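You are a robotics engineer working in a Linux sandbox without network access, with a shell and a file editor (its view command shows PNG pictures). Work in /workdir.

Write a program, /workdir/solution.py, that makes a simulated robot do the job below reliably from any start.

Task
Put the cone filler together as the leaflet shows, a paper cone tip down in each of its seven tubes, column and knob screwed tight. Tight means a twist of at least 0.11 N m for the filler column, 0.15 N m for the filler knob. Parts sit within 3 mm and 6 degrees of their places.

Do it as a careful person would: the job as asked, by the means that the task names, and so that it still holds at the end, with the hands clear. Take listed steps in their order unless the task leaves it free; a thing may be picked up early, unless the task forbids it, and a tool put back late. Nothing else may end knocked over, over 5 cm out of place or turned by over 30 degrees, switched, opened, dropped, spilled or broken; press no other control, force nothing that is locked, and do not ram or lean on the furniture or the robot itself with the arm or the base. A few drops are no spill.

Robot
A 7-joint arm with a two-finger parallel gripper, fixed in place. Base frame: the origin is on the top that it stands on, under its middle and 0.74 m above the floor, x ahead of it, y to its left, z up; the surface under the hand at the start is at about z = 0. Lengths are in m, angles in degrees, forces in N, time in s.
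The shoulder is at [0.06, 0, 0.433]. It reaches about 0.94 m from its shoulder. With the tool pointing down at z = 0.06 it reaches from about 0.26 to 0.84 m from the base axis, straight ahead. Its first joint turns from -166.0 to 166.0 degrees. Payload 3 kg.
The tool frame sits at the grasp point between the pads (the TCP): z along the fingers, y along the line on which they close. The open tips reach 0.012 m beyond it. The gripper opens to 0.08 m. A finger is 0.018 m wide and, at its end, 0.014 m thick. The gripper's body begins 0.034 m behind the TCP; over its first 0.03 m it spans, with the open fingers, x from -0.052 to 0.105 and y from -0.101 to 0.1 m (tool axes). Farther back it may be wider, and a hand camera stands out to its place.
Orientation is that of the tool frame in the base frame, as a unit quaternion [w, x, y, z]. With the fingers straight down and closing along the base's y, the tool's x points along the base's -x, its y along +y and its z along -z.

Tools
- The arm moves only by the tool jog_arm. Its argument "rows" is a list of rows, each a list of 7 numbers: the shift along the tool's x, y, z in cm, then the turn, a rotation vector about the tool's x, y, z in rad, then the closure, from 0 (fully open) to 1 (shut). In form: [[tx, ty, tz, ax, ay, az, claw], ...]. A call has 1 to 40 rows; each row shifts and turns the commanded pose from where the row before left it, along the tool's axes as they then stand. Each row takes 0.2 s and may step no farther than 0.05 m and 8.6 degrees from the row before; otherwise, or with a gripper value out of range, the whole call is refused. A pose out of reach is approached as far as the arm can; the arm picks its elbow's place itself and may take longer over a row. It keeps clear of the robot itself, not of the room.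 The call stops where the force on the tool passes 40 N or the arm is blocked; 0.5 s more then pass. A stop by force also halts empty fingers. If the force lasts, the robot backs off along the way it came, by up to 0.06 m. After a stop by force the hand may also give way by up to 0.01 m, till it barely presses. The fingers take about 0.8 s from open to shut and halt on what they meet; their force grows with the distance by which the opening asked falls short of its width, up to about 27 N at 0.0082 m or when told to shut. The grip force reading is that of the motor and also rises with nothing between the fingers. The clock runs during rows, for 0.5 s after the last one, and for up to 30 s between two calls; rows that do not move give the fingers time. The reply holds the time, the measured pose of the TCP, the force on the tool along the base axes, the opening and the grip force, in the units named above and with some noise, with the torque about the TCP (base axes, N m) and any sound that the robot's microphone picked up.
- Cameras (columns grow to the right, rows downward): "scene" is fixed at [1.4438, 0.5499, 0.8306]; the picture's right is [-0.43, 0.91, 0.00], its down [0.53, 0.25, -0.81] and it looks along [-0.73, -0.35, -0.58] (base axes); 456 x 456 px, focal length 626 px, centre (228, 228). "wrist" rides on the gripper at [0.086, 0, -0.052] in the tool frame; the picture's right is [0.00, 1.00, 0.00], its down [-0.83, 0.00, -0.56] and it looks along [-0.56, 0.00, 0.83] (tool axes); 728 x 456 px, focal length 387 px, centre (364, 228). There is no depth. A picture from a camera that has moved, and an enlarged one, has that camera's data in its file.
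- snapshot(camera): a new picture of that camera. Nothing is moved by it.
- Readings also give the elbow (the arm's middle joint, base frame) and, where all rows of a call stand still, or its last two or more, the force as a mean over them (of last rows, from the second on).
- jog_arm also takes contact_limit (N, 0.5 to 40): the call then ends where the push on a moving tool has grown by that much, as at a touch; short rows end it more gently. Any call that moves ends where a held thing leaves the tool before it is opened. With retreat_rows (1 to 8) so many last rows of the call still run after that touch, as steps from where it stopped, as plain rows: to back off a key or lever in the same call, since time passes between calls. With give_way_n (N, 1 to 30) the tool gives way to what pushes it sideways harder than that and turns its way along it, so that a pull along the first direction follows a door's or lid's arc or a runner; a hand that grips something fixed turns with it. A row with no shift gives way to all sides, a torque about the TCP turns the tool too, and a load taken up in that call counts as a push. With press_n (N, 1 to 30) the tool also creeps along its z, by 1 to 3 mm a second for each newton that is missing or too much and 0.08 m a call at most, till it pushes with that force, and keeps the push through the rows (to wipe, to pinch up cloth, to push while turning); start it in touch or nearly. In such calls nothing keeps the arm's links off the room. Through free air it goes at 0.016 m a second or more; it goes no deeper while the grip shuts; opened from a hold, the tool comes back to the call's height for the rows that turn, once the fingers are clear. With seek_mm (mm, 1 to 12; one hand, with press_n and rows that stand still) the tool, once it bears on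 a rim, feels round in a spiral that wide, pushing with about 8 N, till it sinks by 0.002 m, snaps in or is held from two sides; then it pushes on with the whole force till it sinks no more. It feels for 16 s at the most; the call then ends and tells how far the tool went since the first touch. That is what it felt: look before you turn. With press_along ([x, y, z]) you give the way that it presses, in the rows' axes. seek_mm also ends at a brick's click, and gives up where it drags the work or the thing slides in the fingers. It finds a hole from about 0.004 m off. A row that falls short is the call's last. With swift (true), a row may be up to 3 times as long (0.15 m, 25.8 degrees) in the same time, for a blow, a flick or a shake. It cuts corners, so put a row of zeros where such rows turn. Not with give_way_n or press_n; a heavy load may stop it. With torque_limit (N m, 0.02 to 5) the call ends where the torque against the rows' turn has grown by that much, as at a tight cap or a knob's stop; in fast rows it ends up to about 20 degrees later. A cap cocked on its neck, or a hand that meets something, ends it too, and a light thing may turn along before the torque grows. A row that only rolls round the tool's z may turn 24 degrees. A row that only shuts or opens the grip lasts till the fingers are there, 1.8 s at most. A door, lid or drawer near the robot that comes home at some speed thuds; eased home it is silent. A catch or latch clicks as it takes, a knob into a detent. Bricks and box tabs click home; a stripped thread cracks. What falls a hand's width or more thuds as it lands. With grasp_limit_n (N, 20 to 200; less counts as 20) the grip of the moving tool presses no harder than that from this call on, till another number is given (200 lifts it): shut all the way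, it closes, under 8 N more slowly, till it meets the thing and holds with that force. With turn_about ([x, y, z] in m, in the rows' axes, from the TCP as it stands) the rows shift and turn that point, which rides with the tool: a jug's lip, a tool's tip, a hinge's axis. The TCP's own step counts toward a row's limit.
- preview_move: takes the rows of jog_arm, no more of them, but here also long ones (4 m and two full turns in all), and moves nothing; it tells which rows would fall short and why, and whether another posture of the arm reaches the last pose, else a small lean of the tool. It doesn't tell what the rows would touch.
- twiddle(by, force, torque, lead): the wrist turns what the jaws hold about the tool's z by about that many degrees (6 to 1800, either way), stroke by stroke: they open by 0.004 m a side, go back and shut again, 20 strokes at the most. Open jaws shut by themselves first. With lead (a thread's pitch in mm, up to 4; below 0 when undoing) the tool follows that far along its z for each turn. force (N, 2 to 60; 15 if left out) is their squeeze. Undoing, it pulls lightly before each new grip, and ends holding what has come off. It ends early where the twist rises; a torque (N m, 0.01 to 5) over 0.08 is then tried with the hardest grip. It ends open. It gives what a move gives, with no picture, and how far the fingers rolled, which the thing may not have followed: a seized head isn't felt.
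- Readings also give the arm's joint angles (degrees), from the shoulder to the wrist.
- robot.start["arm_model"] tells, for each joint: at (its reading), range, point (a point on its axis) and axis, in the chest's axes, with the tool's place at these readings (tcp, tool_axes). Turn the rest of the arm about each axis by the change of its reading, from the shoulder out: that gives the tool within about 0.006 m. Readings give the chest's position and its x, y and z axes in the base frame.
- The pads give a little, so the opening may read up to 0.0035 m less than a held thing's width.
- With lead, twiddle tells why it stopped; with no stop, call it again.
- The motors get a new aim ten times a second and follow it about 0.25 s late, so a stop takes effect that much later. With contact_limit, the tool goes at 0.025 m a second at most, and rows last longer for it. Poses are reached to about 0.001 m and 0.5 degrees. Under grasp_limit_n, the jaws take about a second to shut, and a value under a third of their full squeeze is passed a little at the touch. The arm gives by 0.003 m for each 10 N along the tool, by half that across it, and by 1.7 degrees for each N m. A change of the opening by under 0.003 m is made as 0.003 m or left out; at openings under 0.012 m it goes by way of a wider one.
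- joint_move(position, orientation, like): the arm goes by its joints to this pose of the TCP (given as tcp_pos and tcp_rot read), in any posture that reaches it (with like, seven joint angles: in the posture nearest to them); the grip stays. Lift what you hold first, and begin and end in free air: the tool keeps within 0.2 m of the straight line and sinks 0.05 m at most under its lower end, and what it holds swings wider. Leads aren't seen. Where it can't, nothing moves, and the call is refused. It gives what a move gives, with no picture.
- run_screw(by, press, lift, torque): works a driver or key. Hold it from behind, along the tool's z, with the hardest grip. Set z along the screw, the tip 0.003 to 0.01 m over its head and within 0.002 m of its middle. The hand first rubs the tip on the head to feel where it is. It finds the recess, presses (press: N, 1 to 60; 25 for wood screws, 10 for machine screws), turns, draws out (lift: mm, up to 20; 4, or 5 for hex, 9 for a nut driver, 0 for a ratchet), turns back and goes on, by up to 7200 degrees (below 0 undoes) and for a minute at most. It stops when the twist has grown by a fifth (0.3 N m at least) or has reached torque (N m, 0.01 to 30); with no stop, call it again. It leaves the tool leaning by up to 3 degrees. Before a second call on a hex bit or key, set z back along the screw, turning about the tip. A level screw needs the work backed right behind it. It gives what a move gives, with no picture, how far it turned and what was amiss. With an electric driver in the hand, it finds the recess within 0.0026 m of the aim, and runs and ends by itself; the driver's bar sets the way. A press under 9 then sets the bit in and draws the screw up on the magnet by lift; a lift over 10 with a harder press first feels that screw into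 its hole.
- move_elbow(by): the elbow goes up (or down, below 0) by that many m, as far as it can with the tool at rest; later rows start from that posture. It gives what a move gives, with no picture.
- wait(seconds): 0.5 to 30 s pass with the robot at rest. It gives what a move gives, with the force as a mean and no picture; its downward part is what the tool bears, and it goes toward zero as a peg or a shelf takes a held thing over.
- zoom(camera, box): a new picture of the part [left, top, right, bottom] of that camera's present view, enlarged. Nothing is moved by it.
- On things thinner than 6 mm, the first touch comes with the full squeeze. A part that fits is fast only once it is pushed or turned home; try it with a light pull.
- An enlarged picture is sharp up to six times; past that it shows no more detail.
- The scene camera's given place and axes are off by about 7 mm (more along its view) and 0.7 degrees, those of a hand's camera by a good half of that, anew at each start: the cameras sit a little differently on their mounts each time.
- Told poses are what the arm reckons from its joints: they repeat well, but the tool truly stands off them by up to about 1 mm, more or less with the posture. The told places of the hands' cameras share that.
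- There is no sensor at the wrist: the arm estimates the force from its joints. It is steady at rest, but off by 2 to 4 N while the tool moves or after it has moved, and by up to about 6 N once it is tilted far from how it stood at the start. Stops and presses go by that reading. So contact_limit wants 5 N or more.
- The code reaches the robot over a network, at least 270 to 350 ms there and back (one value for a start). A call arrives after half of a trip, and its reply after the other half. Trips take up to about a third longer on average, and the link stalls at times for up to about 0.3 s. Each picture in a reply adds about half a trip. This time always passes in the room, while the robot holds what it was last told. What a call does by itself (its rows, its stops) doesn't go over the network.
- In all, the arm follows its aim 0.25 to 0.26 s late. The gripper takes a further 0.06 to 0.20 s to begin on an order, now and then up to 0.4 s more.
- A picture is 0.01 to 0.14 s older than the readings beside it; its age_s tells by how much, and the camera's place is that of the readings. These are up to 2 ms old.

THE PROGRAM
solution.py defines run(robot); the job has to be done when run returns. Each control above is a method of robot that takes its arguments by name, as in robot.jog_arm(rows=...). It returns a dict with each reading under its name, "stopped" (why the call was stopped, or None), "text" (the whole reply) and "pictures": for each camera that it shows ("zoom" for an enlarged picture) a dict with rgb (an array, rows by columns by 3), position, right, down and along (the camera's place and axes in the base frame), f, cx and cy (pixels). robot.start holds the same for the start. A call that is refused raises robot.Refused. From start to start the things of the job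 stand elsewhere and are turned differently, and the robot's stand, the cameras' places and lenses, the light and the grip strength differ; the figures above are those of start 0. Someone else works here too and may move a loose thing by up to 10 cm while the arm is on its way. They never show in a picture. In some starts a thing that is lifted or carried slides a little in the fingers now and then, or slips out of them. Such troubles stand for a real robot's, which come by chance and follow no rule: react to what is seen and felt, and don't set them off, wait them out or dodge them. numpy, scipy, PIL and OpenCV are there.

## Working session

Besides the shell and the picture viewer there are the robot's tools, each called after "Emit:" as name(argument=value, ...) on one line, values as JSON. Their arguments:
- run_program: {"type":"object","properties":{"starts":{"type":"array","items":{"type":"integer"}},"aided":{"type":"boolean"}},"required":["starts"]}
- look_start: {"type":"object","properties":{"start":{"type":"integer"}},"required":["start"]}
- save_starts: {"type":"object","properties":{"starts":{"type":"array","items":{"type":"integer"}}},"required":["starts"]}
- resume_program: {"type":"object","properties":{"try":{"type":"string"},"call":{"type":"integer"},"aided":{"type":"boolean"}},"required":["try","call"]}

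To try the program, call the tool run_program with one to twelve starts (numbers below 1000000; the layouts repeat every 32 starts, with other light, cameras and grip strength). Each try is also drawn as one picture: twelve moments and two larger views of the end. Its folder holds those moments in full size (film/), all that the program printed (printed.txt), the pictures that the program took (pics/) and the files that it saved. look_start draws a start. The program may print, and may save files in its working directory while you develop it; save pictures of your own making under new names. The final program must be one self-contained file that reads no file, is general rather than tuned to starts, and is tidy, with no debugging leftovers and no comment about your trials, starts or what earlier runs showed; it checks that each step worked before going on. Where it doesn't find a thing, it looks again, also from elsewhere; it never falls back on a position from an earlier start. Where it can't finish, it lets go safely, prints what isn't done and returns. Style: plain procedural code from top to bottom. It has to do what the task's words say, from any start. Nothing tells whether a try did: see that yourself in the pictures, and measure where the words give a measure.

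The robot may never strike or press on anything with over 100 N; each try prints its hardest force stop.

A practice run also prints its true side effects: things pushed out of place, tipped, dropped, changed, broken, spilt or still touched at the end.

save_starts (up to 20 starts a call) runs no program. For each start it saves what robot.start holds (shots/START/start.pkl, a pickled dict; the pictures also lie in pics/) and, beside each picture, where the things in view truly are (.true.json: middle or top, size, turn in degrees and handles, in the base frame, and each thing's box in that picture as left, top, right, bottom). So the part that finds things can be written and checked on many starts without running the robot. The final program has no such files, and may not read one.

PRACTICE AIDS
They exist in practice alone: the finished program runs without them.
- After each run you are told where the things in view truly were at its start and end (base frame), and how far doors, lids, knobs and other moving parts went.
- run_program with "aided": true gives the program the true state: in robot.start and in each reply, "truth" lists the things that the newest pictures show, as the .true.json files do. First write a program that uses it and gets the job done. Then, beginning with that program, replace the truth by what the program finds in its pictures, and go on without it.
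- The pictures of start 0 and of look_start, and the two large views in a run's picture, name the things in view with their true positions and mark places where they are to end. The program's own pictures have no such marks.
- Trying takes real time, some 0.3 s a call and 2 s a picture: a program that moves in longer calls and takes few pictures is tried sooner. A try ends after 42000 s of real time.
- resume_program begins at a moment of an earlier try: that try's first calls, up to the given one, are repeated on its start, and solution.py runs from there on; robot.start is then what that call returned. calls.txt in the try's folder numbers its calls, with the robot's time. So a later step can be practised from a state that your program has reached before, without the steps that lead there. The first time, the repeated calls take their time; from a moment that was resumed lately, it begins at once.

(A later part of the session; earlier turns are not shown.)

```bash
cd /workdir; cat src/40_arm.py src/50_motion.py src/55_room.py
```

```text
# ---------------------------------------------------------------- the arm
# A stance is [x, y, z, heading, lean]: the hand camera faces the heading, and a lean turns the
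# hand about the jaws' line so that the camera rises.

SHOULDER = np.array([0.06, 0.0, 0.433])
UPPER_ARM, ELBOW, FOREARM, WRIST, HAND = 0.316, 0.0825, 0.384, 0.088, 0.207
JOINT_RANGE = np.array([[-164, 164], [-99, 99], [-164, 164], [6, 174], [-164, 164], [-33, 179], [-209, 119]])
CAMERA_PLACE = np.array([0.086, 0.0, -0.052])
CAMERA_AXES = turn([0, np.radians(-34.25), 0]) @ spin(90)
CRUISE_HEIGHT = 0.28


def tip(degrees):
    return turn([0, np.radians(degrees), 0])


def tool_axes(stance):
    return spin(stance[3]) @ tip(180 + stance[4])


def stance_of(place, axes):
    return np.array([*place, bearing(axes[:, 1]) - 90, np.degrees(np.arctan2(axes[2, 0], -axes[2, 2]))])


def forward(q):
    """The tool's place and axes at these joint angles."""
    upper = spin(q[0]) @ tip(q[1]) @ spin(q[2])
    fore = upper @ tip(q[3])
    hand = fore @ spin(q[4]) @ tip(q[5])
    place = SHOULDER + upper @ [ELBOW, 0, UPPER_ARM] + fore @ [-ELBOW, 0, FOREARM] + hand @ [-WRIST, 0, HAND]
    return place, hand @ spin(q[6])


def postures(stance):
    """The joint angles that reach a stance, and how awkward each set of them is."""
    def dot(a, b):
        return (a * b).sum(-1)

    def angle(axis, a, b):
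        return np.arctan2(dot(axis, np.cross(a, b)), dot(a, b))

    x, y, z = tool_axes(stance).T
    q7, bend, side = (a.ravel() for a in np.meshgrid(np.radians(np.arange(-204, 115, 3)), [-1, 1], [-1, 1]))
    offset = np.outer(np.sin(q7), y) - np.outer(np.cos(q7), x)
    wrist = stance[:3] - HAND * z - WRIST * offset - SHOULDER
    first, second = np.hypot(UPPER_ARM, ELBOW), np.hypot(FOREARM, ELBOW)
    with np.errstate(invalid='ignore'):
        q4 = np.arccos((dot(wrist, wrist) - first ** 2 - second ** 2) / (2 * first * second))
        q4 += np.arctan2(ELBOW, UPPER_ARM) + np.arctan2(ELBOW, FOREARM)
        along = UPPER_ARM * np.cos(q4) + ELBOW * np.sin(q4) + FOREARM
        q6 = np.arctan2(dot(wrist, offset), wrist @ z) + bend * np.arccos(along / np.hypot(wrist @ z, dot(wrist, offset)))
        fore = np.outer(np.cos(q6), z) + np.sin(q6)[:, None] * offset
        hinge = unit(np.cross(wrist, fore))
        upper = np.cos(q4)[:, None] * fore - np.sin(q4)[:, None] * np.cross(hinge, fore)
        q1 = np.arctan2(side * upper[:, 1], side * upper[:, 0])
        q3 = angle(upper, np.c_[-np.sin(q1), np.cos(q1), 0 * q1], hinge)
        q5 = angle(fore, hinge, np.cross(offset, z))
        q = np.degrees(np.c_[q1, side * np.arccos(upper[:, 2]), q3, q4, q5, q6, q7])
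    room = np.minimum(q - JOINT_RANGE[:, 0], JOINT_RANGE[:, 1] - q)
    fine = (room > 1.5).all(1) & (gap(wrist, 0) > 0.15) & (upper[:, 2] > 0.02)
    strain = ((hinge[:, 2] / 0.5) ** 2 + (q[:, 2] / 90) ** 2 + (q[:, 4] / 90) ** 2 + np.exp(-room / 4).sum(1) * 3
              + np.exp((34 - q[:, 3]) / 6) + np.exp((0.17 - gap(wrist, 0)) / 0.015))
    return q[fine], strain[fine]


def least_strain(stance):
    return postures(stance)[1].min(initial=np.inf)


def route(stances, start=None):
    """The smoothest run of postures through stances: its cost, and the joint angles."""
    layers = [postures(stance) for stance in stances]
    if start is not None:
        layers[0] = (np.array([start], float), np.zeros(1))
    if not all(len(q) for q, _ in layers):
        return np.inf, None
    cost, links = layers[0][1], []
    for (before, _), (after, strain) in zip(layers, layers[1:]):
        total = cost + (((after[:, None] - before) / 20) ** 2).sum(2)
        links.append(total.argmin(1))
        cost = total.min(1) + strain * (1 if after is layers[-1][0] else 0.15)
    chosen = [cost.argmin()]
    for link in links[::-1]:
        chosen.append(link[chosen[-1]])
    return cost.min(), np.array([q[k] for (q, _), k in zip(layers, chosen[::-1])])


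def between(a, b):
    count = max(1, int(np.ceil(max(np.linalg.norm((b - a)[:3]) / 0.04, abs(b - a)[3:].max() / 15))))
    return list(np.linspace(a, b, count + 1)[1:])


def way_up(stance, height):
    """Stances that lead straight up, and toward easier reach only where the arm needs it."""
    path = [np.array(stance, float)]
    while path[-1][2] < height - 0.005:
        step = path[-1].copy()
        step[2] = min(height, step[2] + 0.03)
        outward = flat(step[:3] - SHOULDER)
        allowed = max(4, least_strain(path[-1]) - 0.5)
        for _ in range(8):
            if least_strain(step) <= allowed:
                break
            step[:3] += 0.01 * unit(outward) * np.sign(0.5 - np.linalg.norm(outward))
        path.append(step)
    return path


def way_to(start, goal, height, joints):
    """Stances and joint angles from start up to a height, across, and down to the goal."""
    best = (np.inf, None, None)
    rise = way_up(start, height)
    near = start[3] + wrap(goal[3] - start[3])
    for heading in (near, near - np.copysign(360, near - start[3])):
        fall = way_up([*goal[:3], heading, goal[4]], height)[::-1]
        middle = (rise[-1] + fall[0]) / 2
        outward = flat(middle[:3] - SHOULDER)
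        middle[:3] += unit(outward) * max(0, 0.42 - np.linalg.norm(outward))
        for across in (between(rise[-1], fall[0]), between(rise[-1], middle) + between(middle, fall[0])):
            path = rise + across + fall[1:]
            cost, q = route(path, joints)
            if cost < best[0]:
                best = (cost, path, q)
    return best[1:]


# ---------------------------------------------------------------- moving
# The job's state is one dict: the robot, its last readings, its aim, and all that was found.

def take_readings(job, reply, aim=None):
    """Notes a reply. The aim is kept where the arm got there, else it is where the arm is."""
    w, x, y, z = reply['tcp_rot']
    job['reply'] = reply
    job['place'], job['axes'] = np.array(reply['tcp_pos'], float), Rotation.from_quat([x, y, z, w]).as_matrix()
    arrived = (aim is not None and not reply['stopped'] and np.linalg.norm(aim[0] - job['place']) < 0.003
               and Rotation.from_matrix(aim[1].T @ job['axes']).magnitude() < 0.03)
    job['aim'] = aim if arrived else (job['place'], job['axes'])
    return arrived


def move(job, place, axes=None, step=0.03, **options):
    """Goes straight to a pose; tells whether it got there."""
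    start, start_axes = job['aim']
    axes = start_axes if axes is None else axes
    twist = Rotation.from_matrix(start_axes.T @ axes).as_rotvec()
    count = int(np.clip(np.ceil(max(np.linalg.norm(place - start) / step, np.linalg.norm(twist) / 0.13)), 1, 40))
    rows = [[*((start_axes @ turn(twist * k / count)).T @ (place - start) * 100 / count), *(twist / count), job['claw']]
            for k in range(count)]
    return take_readings(job, job['robot'].jog_arm(rows=np.array(rows).tolist(), **options), (np.array(place), axes))


def set_jaws(job, opening, **options):
    """Drives the jaws to an opening; returns the one that they reached."""
    job['claw'] = float(np.clip(1 - opening / 0.08, 0, 1))
    take_readings(job, job['robot'].jog_arm(rows=[[0] * 6 + [job['claw']]], **options), job['aim'])
    return job['reply']['gripper_width']


def follow(job, path, joints):
    """Runs along a route by joint moves, each as long as stays close to it."""
    def stays_close(a, b):
        for k in range(a + 1, b):
            share = (k - a) / (b - a)
            place, axes = forward(joints[a] + share * (joints[b] - joints[a]))
            end = place + 0.1 * axes[:, 2]
            line = np.array([s[:3] + 0.1 * tool_axes(s)[:, 2] for s in np.linspace(path[k - 1], path[k + 1], 9)])
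            if place[2] > CRUISE_HEIGHT - 0.01 and end[2] > line[:, 2].min() - 0.012:
                margin = 0.1
            else:
                margin = 0.01
            if np.linalg.norm(line - end, axis=1).min() > margin:
                return False
        return True

    at = 0
    while at < len(path) - 1:
        to = next(k for k in range(len(path) - 1, at, -1) if stays_close(at, k))
        place, axes = path[to][:3], tool_axes(path[to])
        try:
            reply = job['robot'].joint_move(position=place.tolist(), like=joints[to].tolist(),
                                            orientation=np.roll(Rotation.from_matrix(axes).as_quat(), 1).tolist())
        except job['robot'].Refused:
            if not move(job, place, axes):
                return False
        else:
            if not take_readings(job, reply, (place, axes)):
                return False
        at = to
    return True


def travel(job, goal, height=CRUISE_HEIGHT):
    """Goes to a stance by way of a height; tells whether it got there."""
    if least_strain(goal) == np.inf:
        return False
    path, joints = way_to(stance_of(*job['aim']), goal, height, job['reply']['joint angles'])
    return path is not None and follow(job, path, joints)


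def look(job, at=None, enlarge=1.0):
    """A hand camera view, enlarged about a point if one is given."""
    if at is None:
        picture = job['robot'].snapshot(camera='wrist')['pictures']['wrist']
    else:
        lens = job['robot'].start['pictures']['wrist']
        half = np.array([lens['cx'], lens['cy']])
        eye, axes = camera_pose(job['place'], job['axes'], job['mount'])
        middle = project({'eye': eye, 'axes': axes, 'f': lens['f'], 'centre': half}, at)
        middle = np.clip(middle, half / enlarge, 2 * half - half / enlarge)
        box = np.r_[middle - half / enlarge, middle + half / enlarge]
        picture = job['robot'].zoom(camera='wrist', box=box.tolist())['pictures']['zoom']
    tool = (job['place'], told_axes(picture) @ CAMERA_AXES.T)
    return {**make_view(picture, *camera_pose(*tool, job['mount'])), 'tool': tool}


def camera_pose(place, axes, mount):
    """Where the hand camera is; mount is its shift and turn from the told seat."""
    return place + axes @ (CAMERA_PLACE + mount[:3]), axes @ turn(mount[3:]) @ CAMERA_AXES


def facing(target, heading, lean, distance):
    """The stance in which the hand camera has the target in its middle."""
    axes = tool_axes([0, 0, 0, heading, lean])
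    return np.array([*(target - axes @ (CAMERA_AXES[:, 2] * distance + CAMERA_PLACE)), heading, lean])



# ---------------------------------------------------------------- room for the hand

# Radius and height of the cylinders that make up each part, and of the holder round a slim one.
BULK = {'base': [(0.075, BASE_TOP)], 'disc': [(0.062, 0.004), (0.015, 0.022)],
        'dish': [(0.0645, 0.02), (0.015, 0.026)], 'knob': [(0.016, 0.025)],
        'column': [(0.012, 0.04), (0.007, 0.093), (0.004, 0.13)], 'tube': [(0.0095, 0.105)], 'cone': [(0.006, 0.109)]}
HOLDER = (0.04, 0.028)
SLIM = ('column', 'tube', 'cone')
# Boxes in the tool's frame, as least and most x, y (mirrored) and z.
HAND_BOXES = np.array([[[-0.024, 0, -0.05], [0.024, 0.102, -0.034]], [[-0.033, 0, -0.11], [0.033, 0.102, -0.045]],
                       [[-0.053, 0, -0.11], [0, 0.024, -0.034]], [[0, 0, -0.11], [0.11, 0.065, -0.036]],
                       [[-0.06, 0, -0.26], [0.06, 0.06, -0.1]]])
FINGER_BOXES = np.array([[[-0.009, 0, -0.004], [0.009, 0.015, 0.012]], [[-0.0105, 0, -0.034], [0.0105, 0.026, -0.004]]])


def pillar(place, radius, top):
    """Points on an upright cylinder that reaches from the table to a height."""
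    rings = [(z, radius) for z in np.arange(top, 0, -0.012)] + [(top, r) for r in np.arange(radius - 0.012, 0, -0.012)]
    return np.vstack([circle(z, r, max(8, int(r * 700)))[:, :3] for z, r in rings]) + flat(place)


def robot_stand():
    x, y, z = np.meshgrid(np.arange(-0.2, 0.151, 0.014), np.arange(-0.14, 0.21, 0.014), [0.02, 0.06, 0.1])
    return np.vstack([np.c_[x.ravel(), y.ravel(), z.ravel()], pillar(SHOULDER, 0.075, 0.5)])


def clutter(views, middle, parts):
    """Points on whatever else covers the table, taken to rise from its edge as steeply as the leaflet."""
    cells = grid(flat(middle), 0.6, 0.01)
    bare = ndimage.binary_opening(colour_share(views, 'table', cells) > 0.1, np.ones((3, 3)))
    if not bare.any():
        raise Trouble('the table was not made out')
    corners = cv2.convexHull(np.argwhere(bare)[:, ::-1].astype(np.int32))
    covered = (cv2.fillConvexPoly(np.zeros(bare.shape, np.uint8), corners, 1) > 0) & ~bare
    for part in parts:
        covered &= gap(cells, part['place']) > 0.015 + (HOLDER if part['kind'] in SLIM else BULK[part['kind']][0])[0]
    heights = np.minimum(ndimage.distance_transform_edt(ndimage.binary_opening(covered, np.ones((3, 3)))) * 0.02, 0.26)
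    return (cells + heights[..., None] * UP)[heights > 0]


def obstacles(job, near, but=None):
    """Points on all that stands near a place, but for one part."""
    points = [job['fixed']]
    for part in job['parts']:
        if part is not but and part['state'] != 'held':
            points += [pillar(part['place'], radius, part['place'][2] + height) for radius, height in BULK[part['kind']]]
        if part['kind'] in SLIM and part['state'] == 'loose':
            points.append(pillar(part['place'], *HOLDER))
    points = np.vstack(points)
    return points[gap(points, near) < 0.3]


def box_gap(points, boxes):
    beyond = np.maximum(boxes[:, None, 0] - points, points - boxes[:, None, 1])
    return (np.linalg.norm(np.maximum(beyond, 0), axis=2) + np.minimum(beyond.max(2), 0)).min(initial=1.0)


def crowding(stance, opening, points):
    """A cost that soars as the hand, the fingers or the wrist come near the points or the table."""
    q, strain = postures(stance)
    if not len(q):
        return np.inf
    axes, roll = tool_axes(stance), np.radians(q[strain.argmin(), 6])
    wrist = stance[:3] + axes @ [WRIST * np.cos(roll), -WRIST * np.sin(roll), -HAND]
    local = (points - stance[:3]) @ axes
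    local[:, 1] = abs(local[:, 1])
    lowest = stance[2] + (HAND_BOXES * axes[2]).min(1).sum(1).min()
    hand = min(box_gap(local, HAND_BOXES), lowest, wrist[2] - 0.075,
               np.linalg.norm(points - wrist, axis=1).min(initial=1.0) - 0.075)
    fingers = box_gap(local, FINGER_BOXES + [0, opening / 2, 0])
    return strain.min() + sum(3 * np.exp(-room / 0.012) + 30 * np.exp(-room / 0.002) for room in (hand, fingers))
```

```bash
cd /workdir; cat src/60_survey.py src/70_work.py src/75_pick.py
```

```text
# ---------------------------------------------------------------- finding things

# For each part: the colour that gives it away, at which height and over which radius, the share
# of that patch which must show it, and the height at which the part's foot starts out.
LOOKS = {'base': ('yellow', 0.022, 0.07, 0.5, 0.0), 'disc': ('black', 0.004, 0.06, 0.35, 0.0),
         'dish': ('green', 0.015, 0.06, 0.5, 0.0), 'knob': ('black', 0.02, 0.012, 0.5, 0.0),
         'column': ('yellow', 0.015, 0.028, 0.3, 0.01), 'tube': ('yellow', 0.022, 0.02, 0.2, 0.006),
         'cone': ('yellow', 0.022, 0.02, 0.2, 0.006)}


def remount(view, mount):
    eye, axes = camera_pose(*view['tool'], mount)
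    return {**view, 'eye': eye, 'axes': axes}


def solve_mount(views, base):
    """The hand camera's true seat, from views of the base taken all round the tool's axis."""
    def misses(numbers):
        mount = numbers[:6] * spread
        seen = [remount(view, mount) for view, _ in sights]
        return np.concatenate([(view['eye'] + view['axes'] @ local - [*numbers[6:], 0]) / local[2] * [500, 500, 300]
                               for view, (_, local) in zip(seen, sights)] + [numbers[:6]])

    spread, mount = np.array([0.003] * 3 + [0.006] * 3), np.zeros(6)
    for reach in (0.02, 0.004):
        sights = []
        for view in (remount(view, mount) for view in views):
            score, place, _ = locate([view], OUTLINE['base'], base, reach, 0.005)
            if score > 0.55:
                sights.append((view, (place - view['eye']) @ view['axes']))
        if len(sights) < 6:
            return None
        fit = least_squares(misses, [0] * 6 + [*base[:2]], loss='soft_l1', f_scale=2)
        mount, base = fit.x[:6] * spread, np.array([*fit.x[6:], 0])
        if abs(fit.fun).max() > 12:
            return None
    return mount, base


def colour_mask(view, colour):
    """Where the picture shows the table, yellow (as the base and wood are), green or black."""
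    r, g, b = np.moveaxis(cv2.GaussianBlur(view['rgb'], (0, 0), 1).astype(np.float32) + 4, -1, 0)
    light = np.percentile(view['rgb'].max(2), 70)
    table = (r > 1.12 * g) & (r - g > 1.15 * (g - b)) & (r > 0.25 * light)
    masks = {'table': table, 'green': g > 1.15 * r,
             'yellow': (b < 0.68 * g) & (g > 0.58 * r) & (g < 1.05 * r) & ~table,
             'black': (np.maximum(np.maximum(r, g), b) < 0.5 * light) & (r < 1.25 * g)}
    return masks[colour].astype(np.float32)


def colour_share(views, colour, cells):
    """For each cell, the share of the views in which it shows this colour."""
    total, count = 0, 1e-6
    for view in views:
        pixels = project(view, cells)
        seen = inside(view, pixels)
        total, count = total + sample(colour_mask(view, colour), pixels) * seen, count + seen
    return total / count


def round_patch(radius, step):
    patch = (gap(grid(0, radius, step), 0) <= radius).astype(np.float32)
    return patch / patch.sum()


def spot(views, kind, middle, reach, count=1):
    """The likeliest places of such parts about a middle: a list of score, place, frame."""
    colour, height, radius, least, foot = LOOKS[kind]
    outline, cells = OUTLINE[kind], grid(flat(middle), reach, 0.004)
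    share = cv2.filter2D(colour_share(views, colour, cells + UP * height), -1, round_patch(radius, 0.004))
    places = (cells[share > least][:, None] + grid(UP * foot, 0.0013, 0.0013).reshape(-1, 3)).reshape(-1, 3)
    coarse = [shrink(view, middle, 0.001) for view in views]
    scores, found = match(coarse, outline[~outline[:, 6:].any(1)][::2], places), []
    while len(found) < count + 3 and len(places):
        best = places[scores.argmax()]
        found.append(search(coarse, outline, grid(best, 0.002, 0.0007)))
        apart = gap(places, best) > 0.022
        places, scores = places[apart], scores[apart]
    return sorted(found, key=lambda entry: -entry[0])


def spot_cones(views, middle, reach, count):
    """As spot, but passes over tubes, whose rims look much like those of cones."""
    return [(score, place, frame) for score, place, frame in spot(views, 'cone', middle, reach, count + 10)
            if search(views, OUTLINE['tube'], grid(place, 0.003, 0.001))[0] < score - 0.1]


# ---------------------------------------------------------------- looking the table over

def scene_view(picture):
    return make_view(picture, np.array(picture['position'], float), told_axes(picture))


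def overviews(job, middle):
    """Views from high above that cover the table about a middle."""
    out = unit(flat(middle - SHOULDER))
    views = []
    for ahead, aside, heading, lean in ((0.2, 0.08, 0, 15), (0.02, -0.08, 0, 28), (0.02, 0.1, 180, 34), (-0.12, -0.05, 180, 18)):
        target = flat(middle) + ahead * out + aside * np.cross(UP, out)
        if travel(job, facing(target, bearing(out) + heading, lean, 0.58), 0.33):
            views.append(look(job))
    return views


def calibrate(job, base):
    """Circles over the base to learn how the hand camera sits; returns the views."""
    views, radial = [], bearing(base - SHOULDER)
    for height, enlarge, headings in ((0.125, 1.0, (180, 90, 0, -90)), (0.23, 1.7, (-90, 0, 90, 180))):
        for heading in headings:
            if travel(job, np.array([*base[:2], height, radial + heading, 0]), height if views else CRUISE_HEIGHT):
                views.append(look(job, base + UP * BASE_TOP, enlarge))
    solved = solve_mount(views, base)
    if solved is None:
        raise Trouble('the hand camera could not be calibrated')
    job['mount'] = solved[0]
    return [remount(view, job['mount']) for view in views]


def survey(job):
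    scene = scene_view(job['robot'].start['pictures']['scene'])
    base = spot([scene], 'base', SHOULDER, 0.75)[0][1]
    views = overviews(job, base)
    base = spot(views[1:2], 'base', base, 0.15)[0][1]
    close = calibrate(job, base)
    views = [remount(view, job['mount']) for view in views]
    _, base, frame = locate(close, OUTLINE['base'], base, 0.02)
    parts = job['parts'] = [{'kind': 'base', 'place': base, 'frame': frame, 'state': 'set'}]
    for kind, count in (('disc', 1), ('dish', 1), ('tube', 7), ('cone', 7), ('knob', 1), ('column', 1)):
        found = spot_cones(views, base, 0.5, count) if kind == 'cone' else spot(views, kind, base, 0.5, count + 3)
        found = [entry for entry in found if all(gap(entry[1], part['place']) > BULK[part['kind']][0][0] + 0.025 for part in parts)]
        log(kind, [round(e[0], 2) for e in found])
        parts += [{'kind': kind, 'place': place, 'frame': frame, 'state': 'loose'} for _, place, frame in found[:count]]
    job['fixed'] = np.vstack([clutter(views + close + [scene], base, parts), robot_stand()])


# ---------------------------------------------------------------- picking up

# Height of the grip over the part's foot, the part's width there, and the opening on the way in.
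GRIP = {'column': (0.0975, 0.014, 0.03), 'disc': (0.0185, 0.03, 0.045), 'tube': (0.1, 0.019, 0.028),
        'cone': (0.092, 0.0115, 0.022), 'dish': (0.0245, 0.03, 0.045), 'knob': (0.02, 0.031, 0.044)}
# Height of the part's foot when it is let go on the filler, and the opening that lets it go.
RELEASE = {'column': (0.028, 0.022), 'disc': (0.103, 0.04), 'tube': (0.016, 0.024),
           'cone': (0.045, 0.02), 'dish': (0.11, 0.04), 'knob': (0.135, 0.04)}
LEANS = (0, 7, 14, 21, 28, 35, -7, -14)
ENLARGE = {'base': 1.0, 'disc': 1.0, 'dish': 1.0, 'column': 1.4, 'tube': 1.5, 'cone': 1.5, 'knob': 1.7}
SURE = {'base': 0.45, 'disc': 0.5, 'dish': 0.5, 'column': 0.5, 'tube': 0.5, 'cone': 0.55, 'knob': 0.7}


def raised(stance, height):
    return stance + [0, 0, height, 0, 0]


def ranked_stances(points, place, opening, lean, headings=None):
    """Stances with the tool at a place, and their costs: the roomiest and easiest first."""
    radial = bearing(place - SHOULDER)
    headings = radial + np.arange(-180, 180, 12) if headings is None else headings
    stances = [np.array([*place, heading, lean]) for heading in headings]
    costs = [crowding(s, opening, points) + abs(wrap(s[3] - radial)) / 180 for s in stances]
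    return [(costs[k], stances[k]) for k in np.argsort(costs) if costs[k] < np.inf]


def grip_stances(job, part, seat):
    """Ways to take a part, with a lean that also suits its seat on the filler: the best first."""
    kind, options = part['kind'], []
    height, _, opening = GRIP[kind]
    here, there = obstacles(job, part['place'], part), obstacles(job, seat, part)
    for lean in (0,) if kind in ('column', 'knob') else LEANS:
        ends = ranked_stances(there, flat(seat) + UP * (RELEASE[kind][0] + height), RELEASE[kind][1], lean)
        lift = 0 if kind in SLIM else 0.007 * np.sin(np.radians(abs(lean)))
        options += [(cost + ends[0][0] + max(lean / 12, -lean / 3) + min(least_strain(raised(stance, 0.06)), 50), stance)
                    for cost, stance in ranked_stances(here, part['place'] + UP * (height + lift), opening, lean)[:5] if ends]
    options.sort(key=lambda option: option[0])
    log('grips', [(round(c, 1), s[3:].round().tolist()) for c, s in options[:3]])
    return [stance for _, stance in options]


def sight(job, part, reach, leniency=0.0):
    """Looks for a part close to where it was; tells whether it is there."""
    kind = part['kind']
    view = look(job, part['place'] + UP * (GRIP[kind][0] * 0.8), ENLARGE[kind])
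    score, place, frame = locate([view], OUTLINE[kind], part['place'], reach, 0.001)
    log('sight', kind, round(score, 2), mm(place - part['place']), mm(place))
    if score > SURE[kind] - leniency:
        part['place'], part['frame'] = place, frame
    return score > SURE[kind] - leniency


def pick_up(job, part, seat):
    kind = part['kind']
    height, width, opening = GRIP[kind]
    set_jaws(job, opening)
    for stance in grip_stances(job, part, seat)[:6]:
        if travel(job, raised(stance, 0.07)):
            break
    else:
        raise Trouble(f'the {kind} is out of reach')
    offset = stance[:3] - part['place']
    if not sight(job, part, 0.015):
        raise Trouble(f'the {kind} is not where it was')
    top = part['place'][2] + BULK[kind][-1][1]
    move(job, flat(part['place']) + UP * (top + 0.024))
    if not sight(job, part, 0.003, 0.2):
        raise Trouble(f'the {kind} is not where it was')
    if not move(job, part['place'] + offset, step=0.004, contact_limit=8):
        raise Trouble(f'the hand met something on its way down to the {kind}')
    reached = set_jaws(job, job.get('squeeze', 0.0105) if kind == 'cone' else 0.0)
    if not width - 0.004 < reached < width + 0.003:
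        raise Trouble(f'the jaws missed the {kind}')
    if kind in SLIM:
        job['fixed'] = np.vstack([job['fixed'], pillar(part['place'], *HOLDER)])
    part.update(state='held', offset=job['axes'].T @ (part['place'] - job['place']) * [1, 0, 1],
                turn=job['axes'].T @ part['frame'])
    job['held'] = part
    move(job, job['aim'][0] + UP * 0.035, step=0.01)


def held_pose(job, tool=None):
    """Place and frame of the part in the hand."""
    place, axes = tool or (job['place'], job['axes'])
    return place + axes @ job['held']['offset'], axes @ job['held']['turn']


def fit_held(job, view):
    held = job['held']
    place, axes = view['tool']

    def pose(v):
        swing = turn(v[3:6])
        return v[:3] + swing @ held['offset'], swing @ held['turn']

    def scene(v):
        offset, frame = pose(v)
        return [(view, HELD_OUTLINE[held['kind']], place + axes @ offset, axes @ frame)]

    v, share = fit_edges(scene, np.zeros(6), [0.0001, 0.0003, 0.0004, 0.005, 0.02, 0.01], (6, 4, 2.5, 1.5))
    held['offset'], held['turn'] = pose(v)
    log('held', mm(v[:3]), np.degrees(v[3:]).round(2), round(share, 2), 'offset', mm(held['offset']), 'score', match([view], HELD_OUTLINE[held['kind']], *held_pose(job, view['tool'])).round(2))
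    return share


# ---------------------------------------------------------------- putting down

def held_lean(job):
    x, _, z = job['held']['turn'][:, 2]
    return np.degrees(np.arctan2(x, -z))


def holding(job, foot, heading):
    """The tool's pose that has the held part upright with its foot at a place."""
    axes = tool_axes([0, 0, 0, heading, held_lean(job)])
    axes = turn(np.cross(axes @ job['held']['turn'][:, 2], UP)) @ axes
    return foot - axes @ job['held']['offset'], axes


def lined_up(job, frame):
    """The headings at which the held part's holes lie over those of a frame."""
    axes = holding(job, np.zeros(3), 0)[1]
    return bearing(frame[:, 0]) - bearing(axes @ job['held']['turn'][:, 0]) + np.arange(7) * PITCH


def carry(job, seat, height, frame=None):
    """Brings the held part upright to a height over its seat; returns the hand's heading."""
    kind = job['held']['kind']
    place = flat(seat) + UP * holding(job, UP * RELEASE[kind][0], 0)[0][2]
    options = ranked_stances(obstacles(job, seat), place, RELEASE[kind][1], held_lean(job),
                             None if frame is None else lined_up(job, frame))
    log('ends', [(round(c, 1), s[3:].round().tolist()) for c, s in options[:3]])
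    for _, stance in options[:4]:
        if travel(job, stance_of(*holding(job, flat(seat) + UP * height, stance[3]))):
            return stance[3]
    raise Trouble(f'the {kind} could not be brought to the filler')


def lower(job, foot, heading, step=0.003):
    """Lowers the held part until its foot is at a place or it meets something twice; returns what is left."""
    for _ in range(2):
        if move(job, *holding(job, foot, heading), step=step, contact_limit=6):
            return 0.0
        left = held_pose(job)[0][2] - foot[2]
        move(job, job['aim'][0] + UP * 0.002)
    return left
```

```bash
cd /workdir; cat dev/mk.py dev/dbg.py dev/x7.py dev/x8.py dev/x9.py dev/x10.py dev/v.py dev/lib.py; ls runs | tail -30
```

```text
import sys, glob, pickle, zlib, base64
s = ''.join(open(f).read() for f in sorted(glob.glob('/workdir/src/[0-9]*.py'))) + open('/workdir/dev/dbg.py').read()
if len(sys.argv) > 2:
    f = glob.glob(f'/workdir/runs/{sys.argv[2]}*/mark_{sys.argv[3]}.pkl')[0]; b = open(f, 'rb').read()
    print(f, 'call', pickle.loads(b)[1]); s += '_STATE = %r\n' % base64.b64encode(zlib.compress(b))
open('/workdir/solution.py', 'w').write(s + open(f'/workdir/dev/{sys.argv[1]}.py').read())


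import pickle as _pk, time as _time, base64 as _b64, zlib as _zl
_N = [0]; _CALLS = [0]; _T0 = _time.process_time()
np.set_printoptions(precision=4, suppress=True, linewidth=200)
def log(*a):
    with open('log.txt', 'a') as f: print(*a, file=f)
def keep(view, name, **more):
    d = {k: view[k] for k in ('rgb', 'eye', 'axes', 'f', 'centre', 'tool') if k in view}
    d.update(more)
    _pk.dump(d, open('%03d_%s.pkl' % (_N[0], name), 'wb')); _N[0] += 1
def mm(v): return np.round(np.asarray(v) * 1000, 1).tolist()
class _Counted:
    def __init__(s, r): s.last = ''; s._r = r; s.start = r.start; s.Refused = r.Refused
    def __getattr__(s, n):
        f = getattr(s._r, n)
        def g(**k):
            try: r = f(**k)
            except s._r.Refused as e:
                log('  REFUSED', n, str(e)[:150]); raise
            _CALLS[0] += 1; s.last = n
            if n in ('twiddle',) or k.get('seek_mm') or 'ound' in r['text'] or 'heard' in r['text']: log('  TEXT', n, ' | '.join(l for l in r['text'].split('\n') if l.split(':')[0] not in ('clock','tcp_pos','tcp_rot','contact_force','moment','gripper_width','finger_force','joint angles','elbow','chest position','chest axes')))
            return r
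        return g
def mark(job, name):
    d = {k: v for k, v in job.items() if k != 'robot'}
    d['reply'] = {k: v for k, v in d['reply'].items() if k != 'pictures'}
    _pk.dump((d, _CALLS[0], {k: job['robot'].start['pictures']['wrist'][k] for k in ('f', 'cx', 'cy')}), open('mark_%s.pkl' % name, 'wb')); log('MARK', name, _CALLS[0], 'cpu %.0f' % (_time.process_time() - _T0))
def restore(robot):
    job, _CALLS[0], lens = _pk.loads(_zl.decompress(_b64.b64decode(_STATE)))
    job['robot'] = _Counted(robot); job['robot'].start = {'pictures': {'wrist': lens}}
    return job
_take = take_readings
def take_readings(job, reply, aim=None):
    ok = _take(job, reply, aim)
    r = reply
    log('  #%d %s t%.0f' % (_CALLS[0], getattr(job['robot'], 'last', '')[:4], r['clock']), np.round(stance_of(job['place'], job['axes']) * [1000, 1000, 1000, 1, 1], 1).tolist(), 'q', np.round(r['joint angles']).astype(int).tolist(), 'F', r['contact_force'], 'M', r['moment'], 'w', r['gripper_width'], r['finger_force'], '' if ok else 'NOT', r['stopped'] or '')
    return ok
_look = look
def look(job, *a, **k):
    v = _look(job, *a, **k); log('  look', _N[0]); keep(v, 'look', parts=job.get('parts'), mount=job['mount']); return v
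def poly_angle(v, c, z, R, n):
    # yaw of an n-gon with corner radius R at height z over c
    best = []
    for a0 in np.arange(0, 360 / n, 0.5):
        P = np.array([c + spin(a0 + 360 / n * k) @ [R, 0, z] for k in range(n + 1)])
        u = project(v, P); t = np.linspace(.15, .85, 8)[:, None, None]
        px = u[:-1] * (1 - t) + u[1:] * t; d = unit(u[1:] - u[:-1]); nn = d[:, ::-1] * [1, -1]
        f = sample(v['field'], px)
        best.append((f[..., 0] * (nn[:, 0] ** 2 - nn[:, 1] ** 2) + f[..., 1] * 2 * nn[:, 0] * nn[:, 1]).mean())
    return np.argmax(best) * 0.5, round(float(max(best)), 2)
def run(robot):
    job = restore(robot); robot = job['robot']
    part = next(p for p in job['parts'] if p['kind'] == 'column'); base = job['parts'][0]
    part['place'][2] = 0.01
    set_jaws(job, 0.03)
    v = look(job, part['place'] + UP * .09, 2.0)
    sc, p, F = locate([v], OUTLINE['column'], part['place'], 0.012, 0.001); log(sc, mm(p))
    move(job, flat(p) + UP * 0.155)
    v = look(job, part['place'] + UP * .09, 1.5)
    sc, p, F = locate([v], OUTLINE['column'], p, 0.003, 0.001); log(sc, mm(p))
    move(job, flat(p) + UP * 0.112)
    move(job, flat(p) + UP * 0.098, step=0.002, contact_limit=6)
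    look(job, part['place'] + UP * .09, 1.5)
    mark(job, 'down')
    move(job, job['place'] + UP * 0.0015)
    set_jaws(job, 0)
    look(job, part['place'] + UP * .06, 1.5)
    z0 = job['place'][2]
    move(job, job['aim'][0] + UP * 0.03)
    look(job, job['place'] - UP * .04, 1.5)
    h = bearing(base['place'] - SHOULDER)
    travel(job, np.array([*base['place'][:2], z0 + 0.045, h, 0]), z0 + 0.1)
    look(job, job['place'] - UP * .06, 1.3)
    mark(job, 'above')
def run(robot):
    job = restore(robot); robot = job['robot']
    part = next(p for p in job['parts'] if p['kind'] == 'column'); base = job['parts'][0]
    part.update(state='held', offset=np.array([0, 0, 0.0973]), turn=tip(180)); job['held'] = part
    v = look(job, job['place'] - UP * .06, 1.3)
    fit_held(job, v)
    sc, p, F = locate([v], OUTLINE['base'], base['place'], 0.004, 0.001); log(sc, mm(p), mm(base['place']))
    foot, _ = held_pose(job, v['tool'])
    move(job, job['place'] + p + UP * 0.038 - foot)
    v = look(job, job['place'] - UP * .06, 1.3)
    fit_held(job, v)
    sc, p, F = locate([v], OUTLINE['base'], base['place'], 0.004, 0.001); log(sc, mm(p), mm(held_pose(job, v['tool'])[0]))
    move(job, job['aim'][0] - UP * 0.018, step=0.002, contact_limit=6)
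    log('foot', mm(held_pose(job)[0]))
    look(job, job['place'] - UP * .06, 1.3)
    mark(job, 'on')
    r = robot.twiddle(by=720, force=15, torque=0.2, lead=1.25); take_readings(job, r)
    look(job, job['place'] - UP * .06, 1.3)
    mark(job, 'tw')
def run(robot):
    job = restore(robot); robot = job['robot']
    base = job['parts'][0]; disc = next(p for p in job['parts'] if p['kind'] == 'disc')
    for k in range(1, 7):
        part = min((p for p in job['parts'] if p['kind'] == 'tube' and p['state'] == 'loose'), key=lambda p: gap(p['place'], base['place']))
        seat = base['place'] + base['frame'] @ HOLES[k]
        pick_up(job, part, seat)
        h = carry(job, seat, 0.165)
        v = look(job, job['place'] - UP * 0.08, 1.2); fit_held(job, v)
        def mouth():
            sc, p, F = locate([v], OUTLINE['disc'], disc['place'], 0.004, 0.001); log('disc', round(sc, 2), mm(p), round(bearing(F[:, 0]) % PITCH, 1))
            m = p + HOLES @ F.T
            return flat(m[gap(m, seat).argmin()])
        m = mouth()
        move(job, *holding(job, m + UP * 0.075, h))
        v = look(job, job['place'] - UP * 0.08, 1.2); fit_held(job, v); m = mouth()
        log('foot', mm(held_pose(job, v['tool'])[0] - m), 'seat', mm(seat - m))
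        move(job, *holding(job, m + UP * 0.071, h))
        log('left', lower(job, m + UP * 0.055, h))
        log('left', lower(job, flat(seat) + UP * 0.028, h, 0.01))
        log('left', lower(job, flat(seat) + UP * 0.016, h))
        set_jaws(job, 0.024)
        move(job, job['aim'][0] + UP * 0.06)
        v = look(job, flat(seat) + UP * 0.1, 1.3)
        sc, p, F = locate([v], OUTLINE['tube'], flat(seat) + UP * 0.01, 0.005, 0.003); log('TUBE', round(sc, 2), mm(p - seat))
        part.update(state='set', place=flat(seat) + UP * 0.01); job['held'] = None
        mark(job, 'tube%d' % k)
def run(robot):
    job = restore(robot); robot = job['robot']
    base = job['parts'][0]
    for k, sq in enumerate((0.0112, 0.0105, 0.0098)):
        job['squeeze'] = sq
        part = min((p for p in job['parts'] if p['kind'] == 'cone' and p['state'] == 'loose'), key=lambda p: gap(p['place'], base['place']))
        seat = base['place'] + base['frame'] @ HOLES[k]
        pick_up(job, part, seat)
        h = carry(job, seat, 0.165)
        v = look(job, job['place'] - UP * 0.06, 1.2); fit_held(job, v)
        move(job, *holding(job, flat(seat) + UP * 0.122, h))
        v = look(job, job['place'] - UP * 0.06, 1.2); fit_held(job, v)
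        sc, p, F = locate([v], OUTLINE['tube'], flat(seat) + UP * 0.01, 0.004); log('tube', round(sc, 2), mm(p - seat))
        move(job, *holding(job, flat(p) + UP * 0.12, h))
        log('left', lower(job, flat(p) + UP * 0.045, h, 0.005))
        set_jaws(job, 0.02)
        move(job, job['aim'][0] + UP * 0.04)
        v = look(job, flat(seat) + UP * 0.1, 2)
        sc, p, F = locate([v], OUTLINE['cone'][:28], flat(seat) + UP * 0.01, 0.003, 0.003); log('CONE', round(sc, 2), mm(p - seat))
        part.update(state='set', place=flat(seat) + UP * 0.01); job['held'] = None
        mark(job, 'cone%d' % k)
import sys
from lib import *
fs=sorted(glob.glob(f'/workdir/runs/{sys.argv[1]}*/*look.pkl')); idx=eval(sys.argv[2]) if len(sys.argv)>2 else range(len(fs))
show([pickle.load(open(fs[i],'rb'))['rgb'] for i in idx], int(sys.argv[3]) if len(sys.argv)>3 else 2, float(sys.argv[4]) if len(sys.argv)>4 else 1)
import glob, pickle, json, time, sys
from PIL import Image
for f in sorted(glob.glob('/workdir/src/[0-9]*.py')): exec(compile(open(f).read(), f, 'exec'))
def overlay(view, items, sc=1):
    im = cv2.resize(view['rgb'], None, fx=sc, fy=sc, interpolation=cv2.INTER_CUBIC)
    for o, p, F in items:
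        for u in trace(view, o, np.array(p)[None], F)[0][0]:
            if abs(u).max() < 5000: cv2.circle(im, (int((u[0] + .5) * sc), int((u[1] + .5) * sc)), 1, (0, 255, 255), -1)
    return im
def show(ims, cols=2, sc=1, name='m'):
    if sc != 1: ims = [cv2.resize(i, None, fx=sc, fy=sc, interpolation=cv2.INTER_AREA) for i in ims]
    w = max(i.shape[1] for i in ims); h = max(i.shape[0] for i in ims)
    M = Image.new('RGB', (w * cols, h * ((len(ims) + cols - 1) // cols)))
    for k, i in enumerate(ims): M.paste(Image.fromarray(i), (w * (k % cols), h * (k // cols)))
    M.save(f'/workdir/tmp/{name}.png')
def truth(i, name):
    return [t for t in json.load(open(f'/workdir/shots/{i % 32}/pics/000_scene.true.json'))['things'] if t['name'] == name]
def load(f, mount=None):
    d = pickle.load(open(f, 'rb'))
    eye, axes = (d['eye'], d['axes']) if mount is None else camera_pose(*d['tool'], mount)
    return {**d, **make_view({'rgb': d['rgb'], 'f': d['f'], 'cx': d['centre'][0] + .5, 'cy': d['centre'][1] + .5}, eye, axes)}
002_start1
003_start1
004_start3
005_start3
006_start3
007_start0
007_start1
007_start2
007_start4
008_start1
009_start1
010_start1
011_start1
012_start1
013_start1
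014_start1
015_start1
016_start1
017_start1
018_start1
019_start1
020_start1
021_start1
022_start1
023_start1
```

```bash
cd /workdir; ls runs/023_start1 | head -50; tail -50 runs/023_start1/log.txt | cut -c1-220; ls shots/1 shots/1/pics; cat shots/1/pics/000_scene.true.json | head -c 3000
```

```text
000_look.pkl
001_look.pkl
002_look.pkl
003_look.pkl
004_look.pkl
005_look.pkl
006_look.pkl
007_look.pkl
008_look.pkl
009_look.pkl
010_look.pkl
011_look.pkl
012_look.pkl
013_look.pkl
014_look.pkl
calls.txt
film
film.png
log.txt
mark_cone0.pkl
mark_cone1.pkl
mark_cone2.pkl
pics
printed.txt
solution.py
  #458 join t948 [254.9, -396.8, 191.2, -75.6, 0.1] q [-39, 12, -23, 148, 12, 22, 3] F [0.3, 0.1, -2.1] M [-0.03, 0.01, -0.39] w 0.0109 1.8  
  #459 join t950 [255.1, -396.5, 280.1, -75.5, 0.0] q [-9, -6, -56, 148, -8, 36, 18] F [0.5, -0.7, -1.7] M [0.23, -0.05, -0.3] w 0.0109 2.3  
  #460 join t951 [97.1, -497.2, 280.1, -85.6, 0.2] q [-30, 9, -55, 137, 12, 39, -9] F [-0.7, -1.1, -2.1] M [0.25, -0.13, -0.16] w 0.0109 1.9  
  #461 join t953 [97.7, -497.5, 257.9, -85.5, 0.2] q [-32, 13, -52, 137, 18, 36, -13] F [-0.6, 0.4, 0.9] M [-0.12, -0.14, -0.04] w 0.0109 2.2  
  look 7
held [0.0, -0.1, 0.1] [0.02 1.31 0.  ] 0.92 offset [2.7, -0.1, 92.7] score [0.88]
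  #463 jog_ t955 [97.3, -496.8, 214.2, -85.5, -1.1] q [-38, 20, -45, 137, 28, 30, -20] F [-0.1, -0.6, -0.9] M [0.0, 0.16, -0.19] w 0.0109 1.8  
  look 8
held [0.0, 0.1, 0.1] [ 0.06 -0.08  0.01] 0.98 offset [2.6, -0.1, 92.8] score [0.86]
tube 0.62 [0.0, 0.6, 10.4]
  #465 jog_ t956 [96.9, -496.9, 212.5, -85.5, -1.1] q [-38, 20, -45, 137, 28, 30, -20] F [-0.3, -0.3, -0.8] M [-0.05, 0.04, -0.16] w 0.0109 1.7  
  #466 jog_ t960 [97.4, -496.5, 138.1, -85.5, -1.0] q [-48, 31, -32, 134, 42, 23, -30] F [-0.9, 0.4, 0.8] M [-0.05, -0.06, -0.11] w 0.0109 2.3  
left 0.0
  #467 jog_ t962 [97.4, -496.3, 138.1, -85.5, -1.0] q [-48, 31, -32, 134, 42, 23, -30] F [-1.0, 0.4, 0.9] M [-0.04, -0.07, -0.11] w 0.0199 0.2  
  #468 jog_ t963 [98.2, -496.3, 177.6, -85.5, -1.1] q [-43, 25, -38, 136, 35, 27, -25] F [-0.1, -0.7, -1.2] M [0.08, -0.1, -0.22] w 0.0199 0.2  
  look 9
CONE 0.74 [-0.3, -3.7, 9.9]
MARK cone1 469 cpu 4
  #470 jog_ t965 [98.0, -496.5, 177.4, -85.5, -1.0] q [-43, 25, -38, 136, 35, 27, -25] F [-0.2, -0.6, -1.1] M [0.06, -0.11, -0.21] w 0.0229 0.0  
grips [(np.float64(4.6), [-67.0, 0.0]), (np.float64(4.8), [-43.0, 0.0]), (np.float64(4.9), [-55.0, 0.0])]
  #471 join t968 [97.0, -496.3, 280.2, -85.5, -1.4] q [-30, 8, -56, 138, 12, 36, -8] F [0.6, 0.0, -1.5] M [0.03, 0.0, -0.35] w 0.0229 0.1  
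  #472 join t970 [150.2, -415.0, 279.8, -76.2, -0.4] q [-34, -8, -45, 151, -10, 35, 6] F [0.0, -0.2, -1.8] M [-0.15, -0.03, -0.32] w 0.0229 0.0  
  #473 join t972 [202.8, -332.5, 257.8, -66.9, 0.2] q [-56, -12, -11, 163, -5, 30, 4] F [-0.1, -0.1, 0.3] M [-0.06, -0.07, -0.18] w 0.0229 0.1  
  #474 join t974 [203.0, -332.7, 168.1, -66.7, 0.1] q [-64, 7, -2, 162, 2, 11, -1] F [0.4, 1.0, 0.8] M [-0.11, -0.04, -0.11] w 0.0229 0.0  
  look 10
sight cone 0.81 [-1.2, 0.3, 0.5] [201.8, -332.9, 6.5]
  #476 jog_ t975 [201.7, -333.0, 139.3, -66.7, 0.1] q [-65, 14, -1, 161, 3, 6, -2] F [-1.1, 2.0, -0.6] M [-0.26, -0.05, 0.01] w 0.0229 0.0  
  look 11
sight cone 0.83 [0.3, -1.5, -1.8] [202.0, -334.4, 4.6]
  #478 jog_ t979 [201.7, -333.6, 96.5, -66.7, 0.1] q [-67, 24, 0, 158, 4, -2, -3] F [-0.7, 0.6, 0.8] M [-0.1, -0.02, -0.13] w 0.0229 0.1  
  #479 jog_ t980 [201.8, -333.6, 96.6, -66.7, 0.1] q [-67, 24, 0, 158, 4, -2, -3] F [-0.7, 0.6, 0.9] M [-0.1, -0.05, -0.14] w 0.0109 17.1  
  #480 jog_ t982 [201.7, -334.1, 132.3, -66.7, 0.1] q [-65, 15, -1, 160, 3, 4, -3] F [-0.8, 0.0, -0.9] M [-0.03, -0.05, -0.29] w 0.0109 17.1  
ends [(np.float64(2.3), [-66.0, 0.0]), (np.float64(2.3), [-54.0, 0.0]), (np.float64(2.4), [-42.0, 0.0])]
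  #481 join t984 [202.0, -334.1, 279.7, -66.9, 0.1] q [-58, -16, -10, 162, -5, 34, 4] F [-0.9, -1.2, -1.9] M [0.1, -0.13, -0.15] w 0.0109 17.4  
  #482 join t986 [60.9, -487.2, 280.1, -65.8, 0.1] q [-56, 4, -34, 139, 4, 37, -27] F [0.2, 1.4, -1.4] M [-0.24, -0.01, -0.14] w 0.0109 17.3  
  #483 join t988 [60.9, -486.8, 256.5, -65.8, 0.1] q [-56, 8, -33, 140, 8, 34, -30] F [-0.3, -1.9, 0.2] M [0.03, -0.12, -0.15] w 0.0109 17.6  
  look 12
held [0.0, -0.5, -0.0] [-0.28  0.54  0.03] 0.95 offset [-0.0, -0.1, 92.0] score [0.85]
  #485 jog_ t990 [60.5, -487.9, 213.5, -65.9, -0.2] q [-58, 15, -30, 140, 16, 28, -35] F [-1.6, 1.6, -0.5] M [-0.17, -0.19, -0.16] w 0.0109 17.6  
  look 13
held [0.0, -0.0, 0.0] [-0.03 -0.07  0.01] 0.92 offset [-0.1, -0.1, 92.0] score [0.79]
tube 0.63 [-0.1, -0.4, 10.3]
  #487 jog_ t992 [60.7, -487.6, 211.7, -65.9, -0.2] q [-58, 15, -30, 140, 16, 28, -35] F [-0.4, 1.1, -1.1] M [-0.09, 0.0, -0.22] w 0.0109 17.4  
  #488 jog_ t996 [60.6, -488.5, 136.8, -65.9, -0.3] q [-64, 27, -22, 137, 30, 20, -45] F [1.0, -0.4, -0.1] M [-0.12, 0.11, -0.14] w 0.0109 17.0  
left 0.0
  #489 jog_ t997 [60.7, -488.6, 136.7, -65.9, -0.3] q [-64, 27, -22, 137, 30, 20, -45] F [1.1, -0.7, 0.2] M [-0.13, 0.15, -0.17] w 0.0199 0.1  
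  #490 jog_ t998 [61.1, -488.2, 176.5, -65.8, -0.3] q [-59, 21, -27, 139, 24, 24, -41] F [-0.1, 0.7, -2.2] M [-0.16, 0.06, -0.24] w 0.0199 0.0  
  look 14
CONE 0.85 [-0.2, 0.1, 14.1]
MARK cone2 491 cpu 6
shots/1:
pics
start.pkl

shots/1/pics:
000_scene.json
000_scene.png
000_scene.true.json
000_wrist.json
000_wrist.png
000_wrist.true.json
{"time_s": 0.0, "things": [{"name": "filler base", "centre": [0.07, -0.529, 0.017], "size": [0.15, 0.15, 0.034], "yaw": 13.0, "tilt": 0, "foot_top_z": [0.0, 0.034], "box": [179, 223, 247, 284]}, {"name": "guide disc", "centre": [-0.017, -0.754, 0.011], "size": [0.121, 0.124, 0.022], "yaw": -25.0, "tilt": 0, "foot_top_z": [0.0, 0.022], "box": [86, 282, 146, 335]}, {"name": "cone tube", "centre": [0.196, -0.81, 0.059], "size": [0.019, 0.019, 0.105], "yaw": 98.0, "tilt": 0, "foot_top_z": [0.006, 0.111], "box": [169, 357, 183, 386]}, {"name": "paper cone", "centre": [0.254, -0.393, 0.061], "size": [0.012, 0.012, 0.109], "yaw": 92.0, "tilt": 0, "foot_top_z": [0.006, 0.115], "box": [316, 223, 325, 247]}, {"name": "cone tube", "centre": [0.19, -0.768, 0.059], "size": [0.019, 0.019, 0.105], "yaw": 98.0, "tilt": 0, "foot_top_z": [0.006, 0.111], "box": [181, 339, 194, 368]}, {"name": "paper cone", "centre": [0.252, -0.351, 0.061], "size": [0.012, 0.012, 0.109], "yaw": 92.0, "tilt": 0, "foot_top_z": [0.006, 0.115], "box": [326, 209, 335, 234]}, {"name": "cone tube", "centre": [0.184, -0.726, 0.059], "size": [0.019, 0.019, 0.105], "yaw": 98.0, "tilt": 0, "foot_top_z": [0.006, 0.111], "box": [192, 322, 205, 350]}, {"name": "paper cone", "centre": [0.25, -0.309, 0.061], "size": [0.012, 0.012, 0.109], "yaw": 92.0, "tilt": 0, "foot_top_z": [0.006, 0.115], "box": [335, 196, 344, 221]}, {"name": "cone tube", "centre": [0.179, -0.685, 0.059], "size": [0.019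, 0.019, 0.105], "yaw": 98.0, "tilt": 0, "foot_top_z": [0.006, 0.111], "box": [204, 303, 215, 333]}, {"name": "paper cone", "centre": [0.249, -0.267, 0.061], "size": [0.012, 0.012, 0.109], "yaw": 92.0, "tilt": 0, "foot_top_z": [0.006, 0.115], "box": [344, 184, 353, 208]}, {"name": "cone tube", "centre": [0.143, -0.796, 0.059], "size": [0.019, 0.019, 0.105], "yaw": 98.0, "tilt": 0, "foot_top_z": [0.006, 0.111], "box": [152, 336, 166, 365]}, {"name": "paper cone", "centre": [0.203, -0.374, 0.061], "size": [0.012, 0.012, 0.109], "yaw": 92.0, "tilt": 0, "foot_top_z": [0.006, 0.115], "box": [301, 205, 309, 230]}, {"name": "cone tube", "centre": [0.138, -0.754, 0.059], "size": [0.019, 0.019, 0.105], "yaw": 98.0, "tilt": 0, "foot_top_z": [0.006, 0.111], "box": [164, 318, 178, 348]}, {"name": "paper cone", "centre": [0.201, -0.332, 0.061], "size": [0.012, 0.012, 0.109], "yaw": 92.0, "tilt": 0, "foot_top_z": [0.006, 0.115], "box": [311, 193, 319, 217]}, {"name": "cone tube", "centre": [0.132, -0.712, 0.059], "size": [0.019, 0.019, 0.105], "yaw": 98.0, "tilt": 0, "foot_top_z": [0.006, 0.111], "box": [175, 301, 188, 331]}, {"name": "paper cone", "centre": [0.2, -0.29, 0.061], "size": [0.012, 0.012, 0.109], "yaw": 92.0, "tilt": 0, "foot_top_z": [0.006, 0.115], "box": [320, 180, 328, 205]}]}
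```

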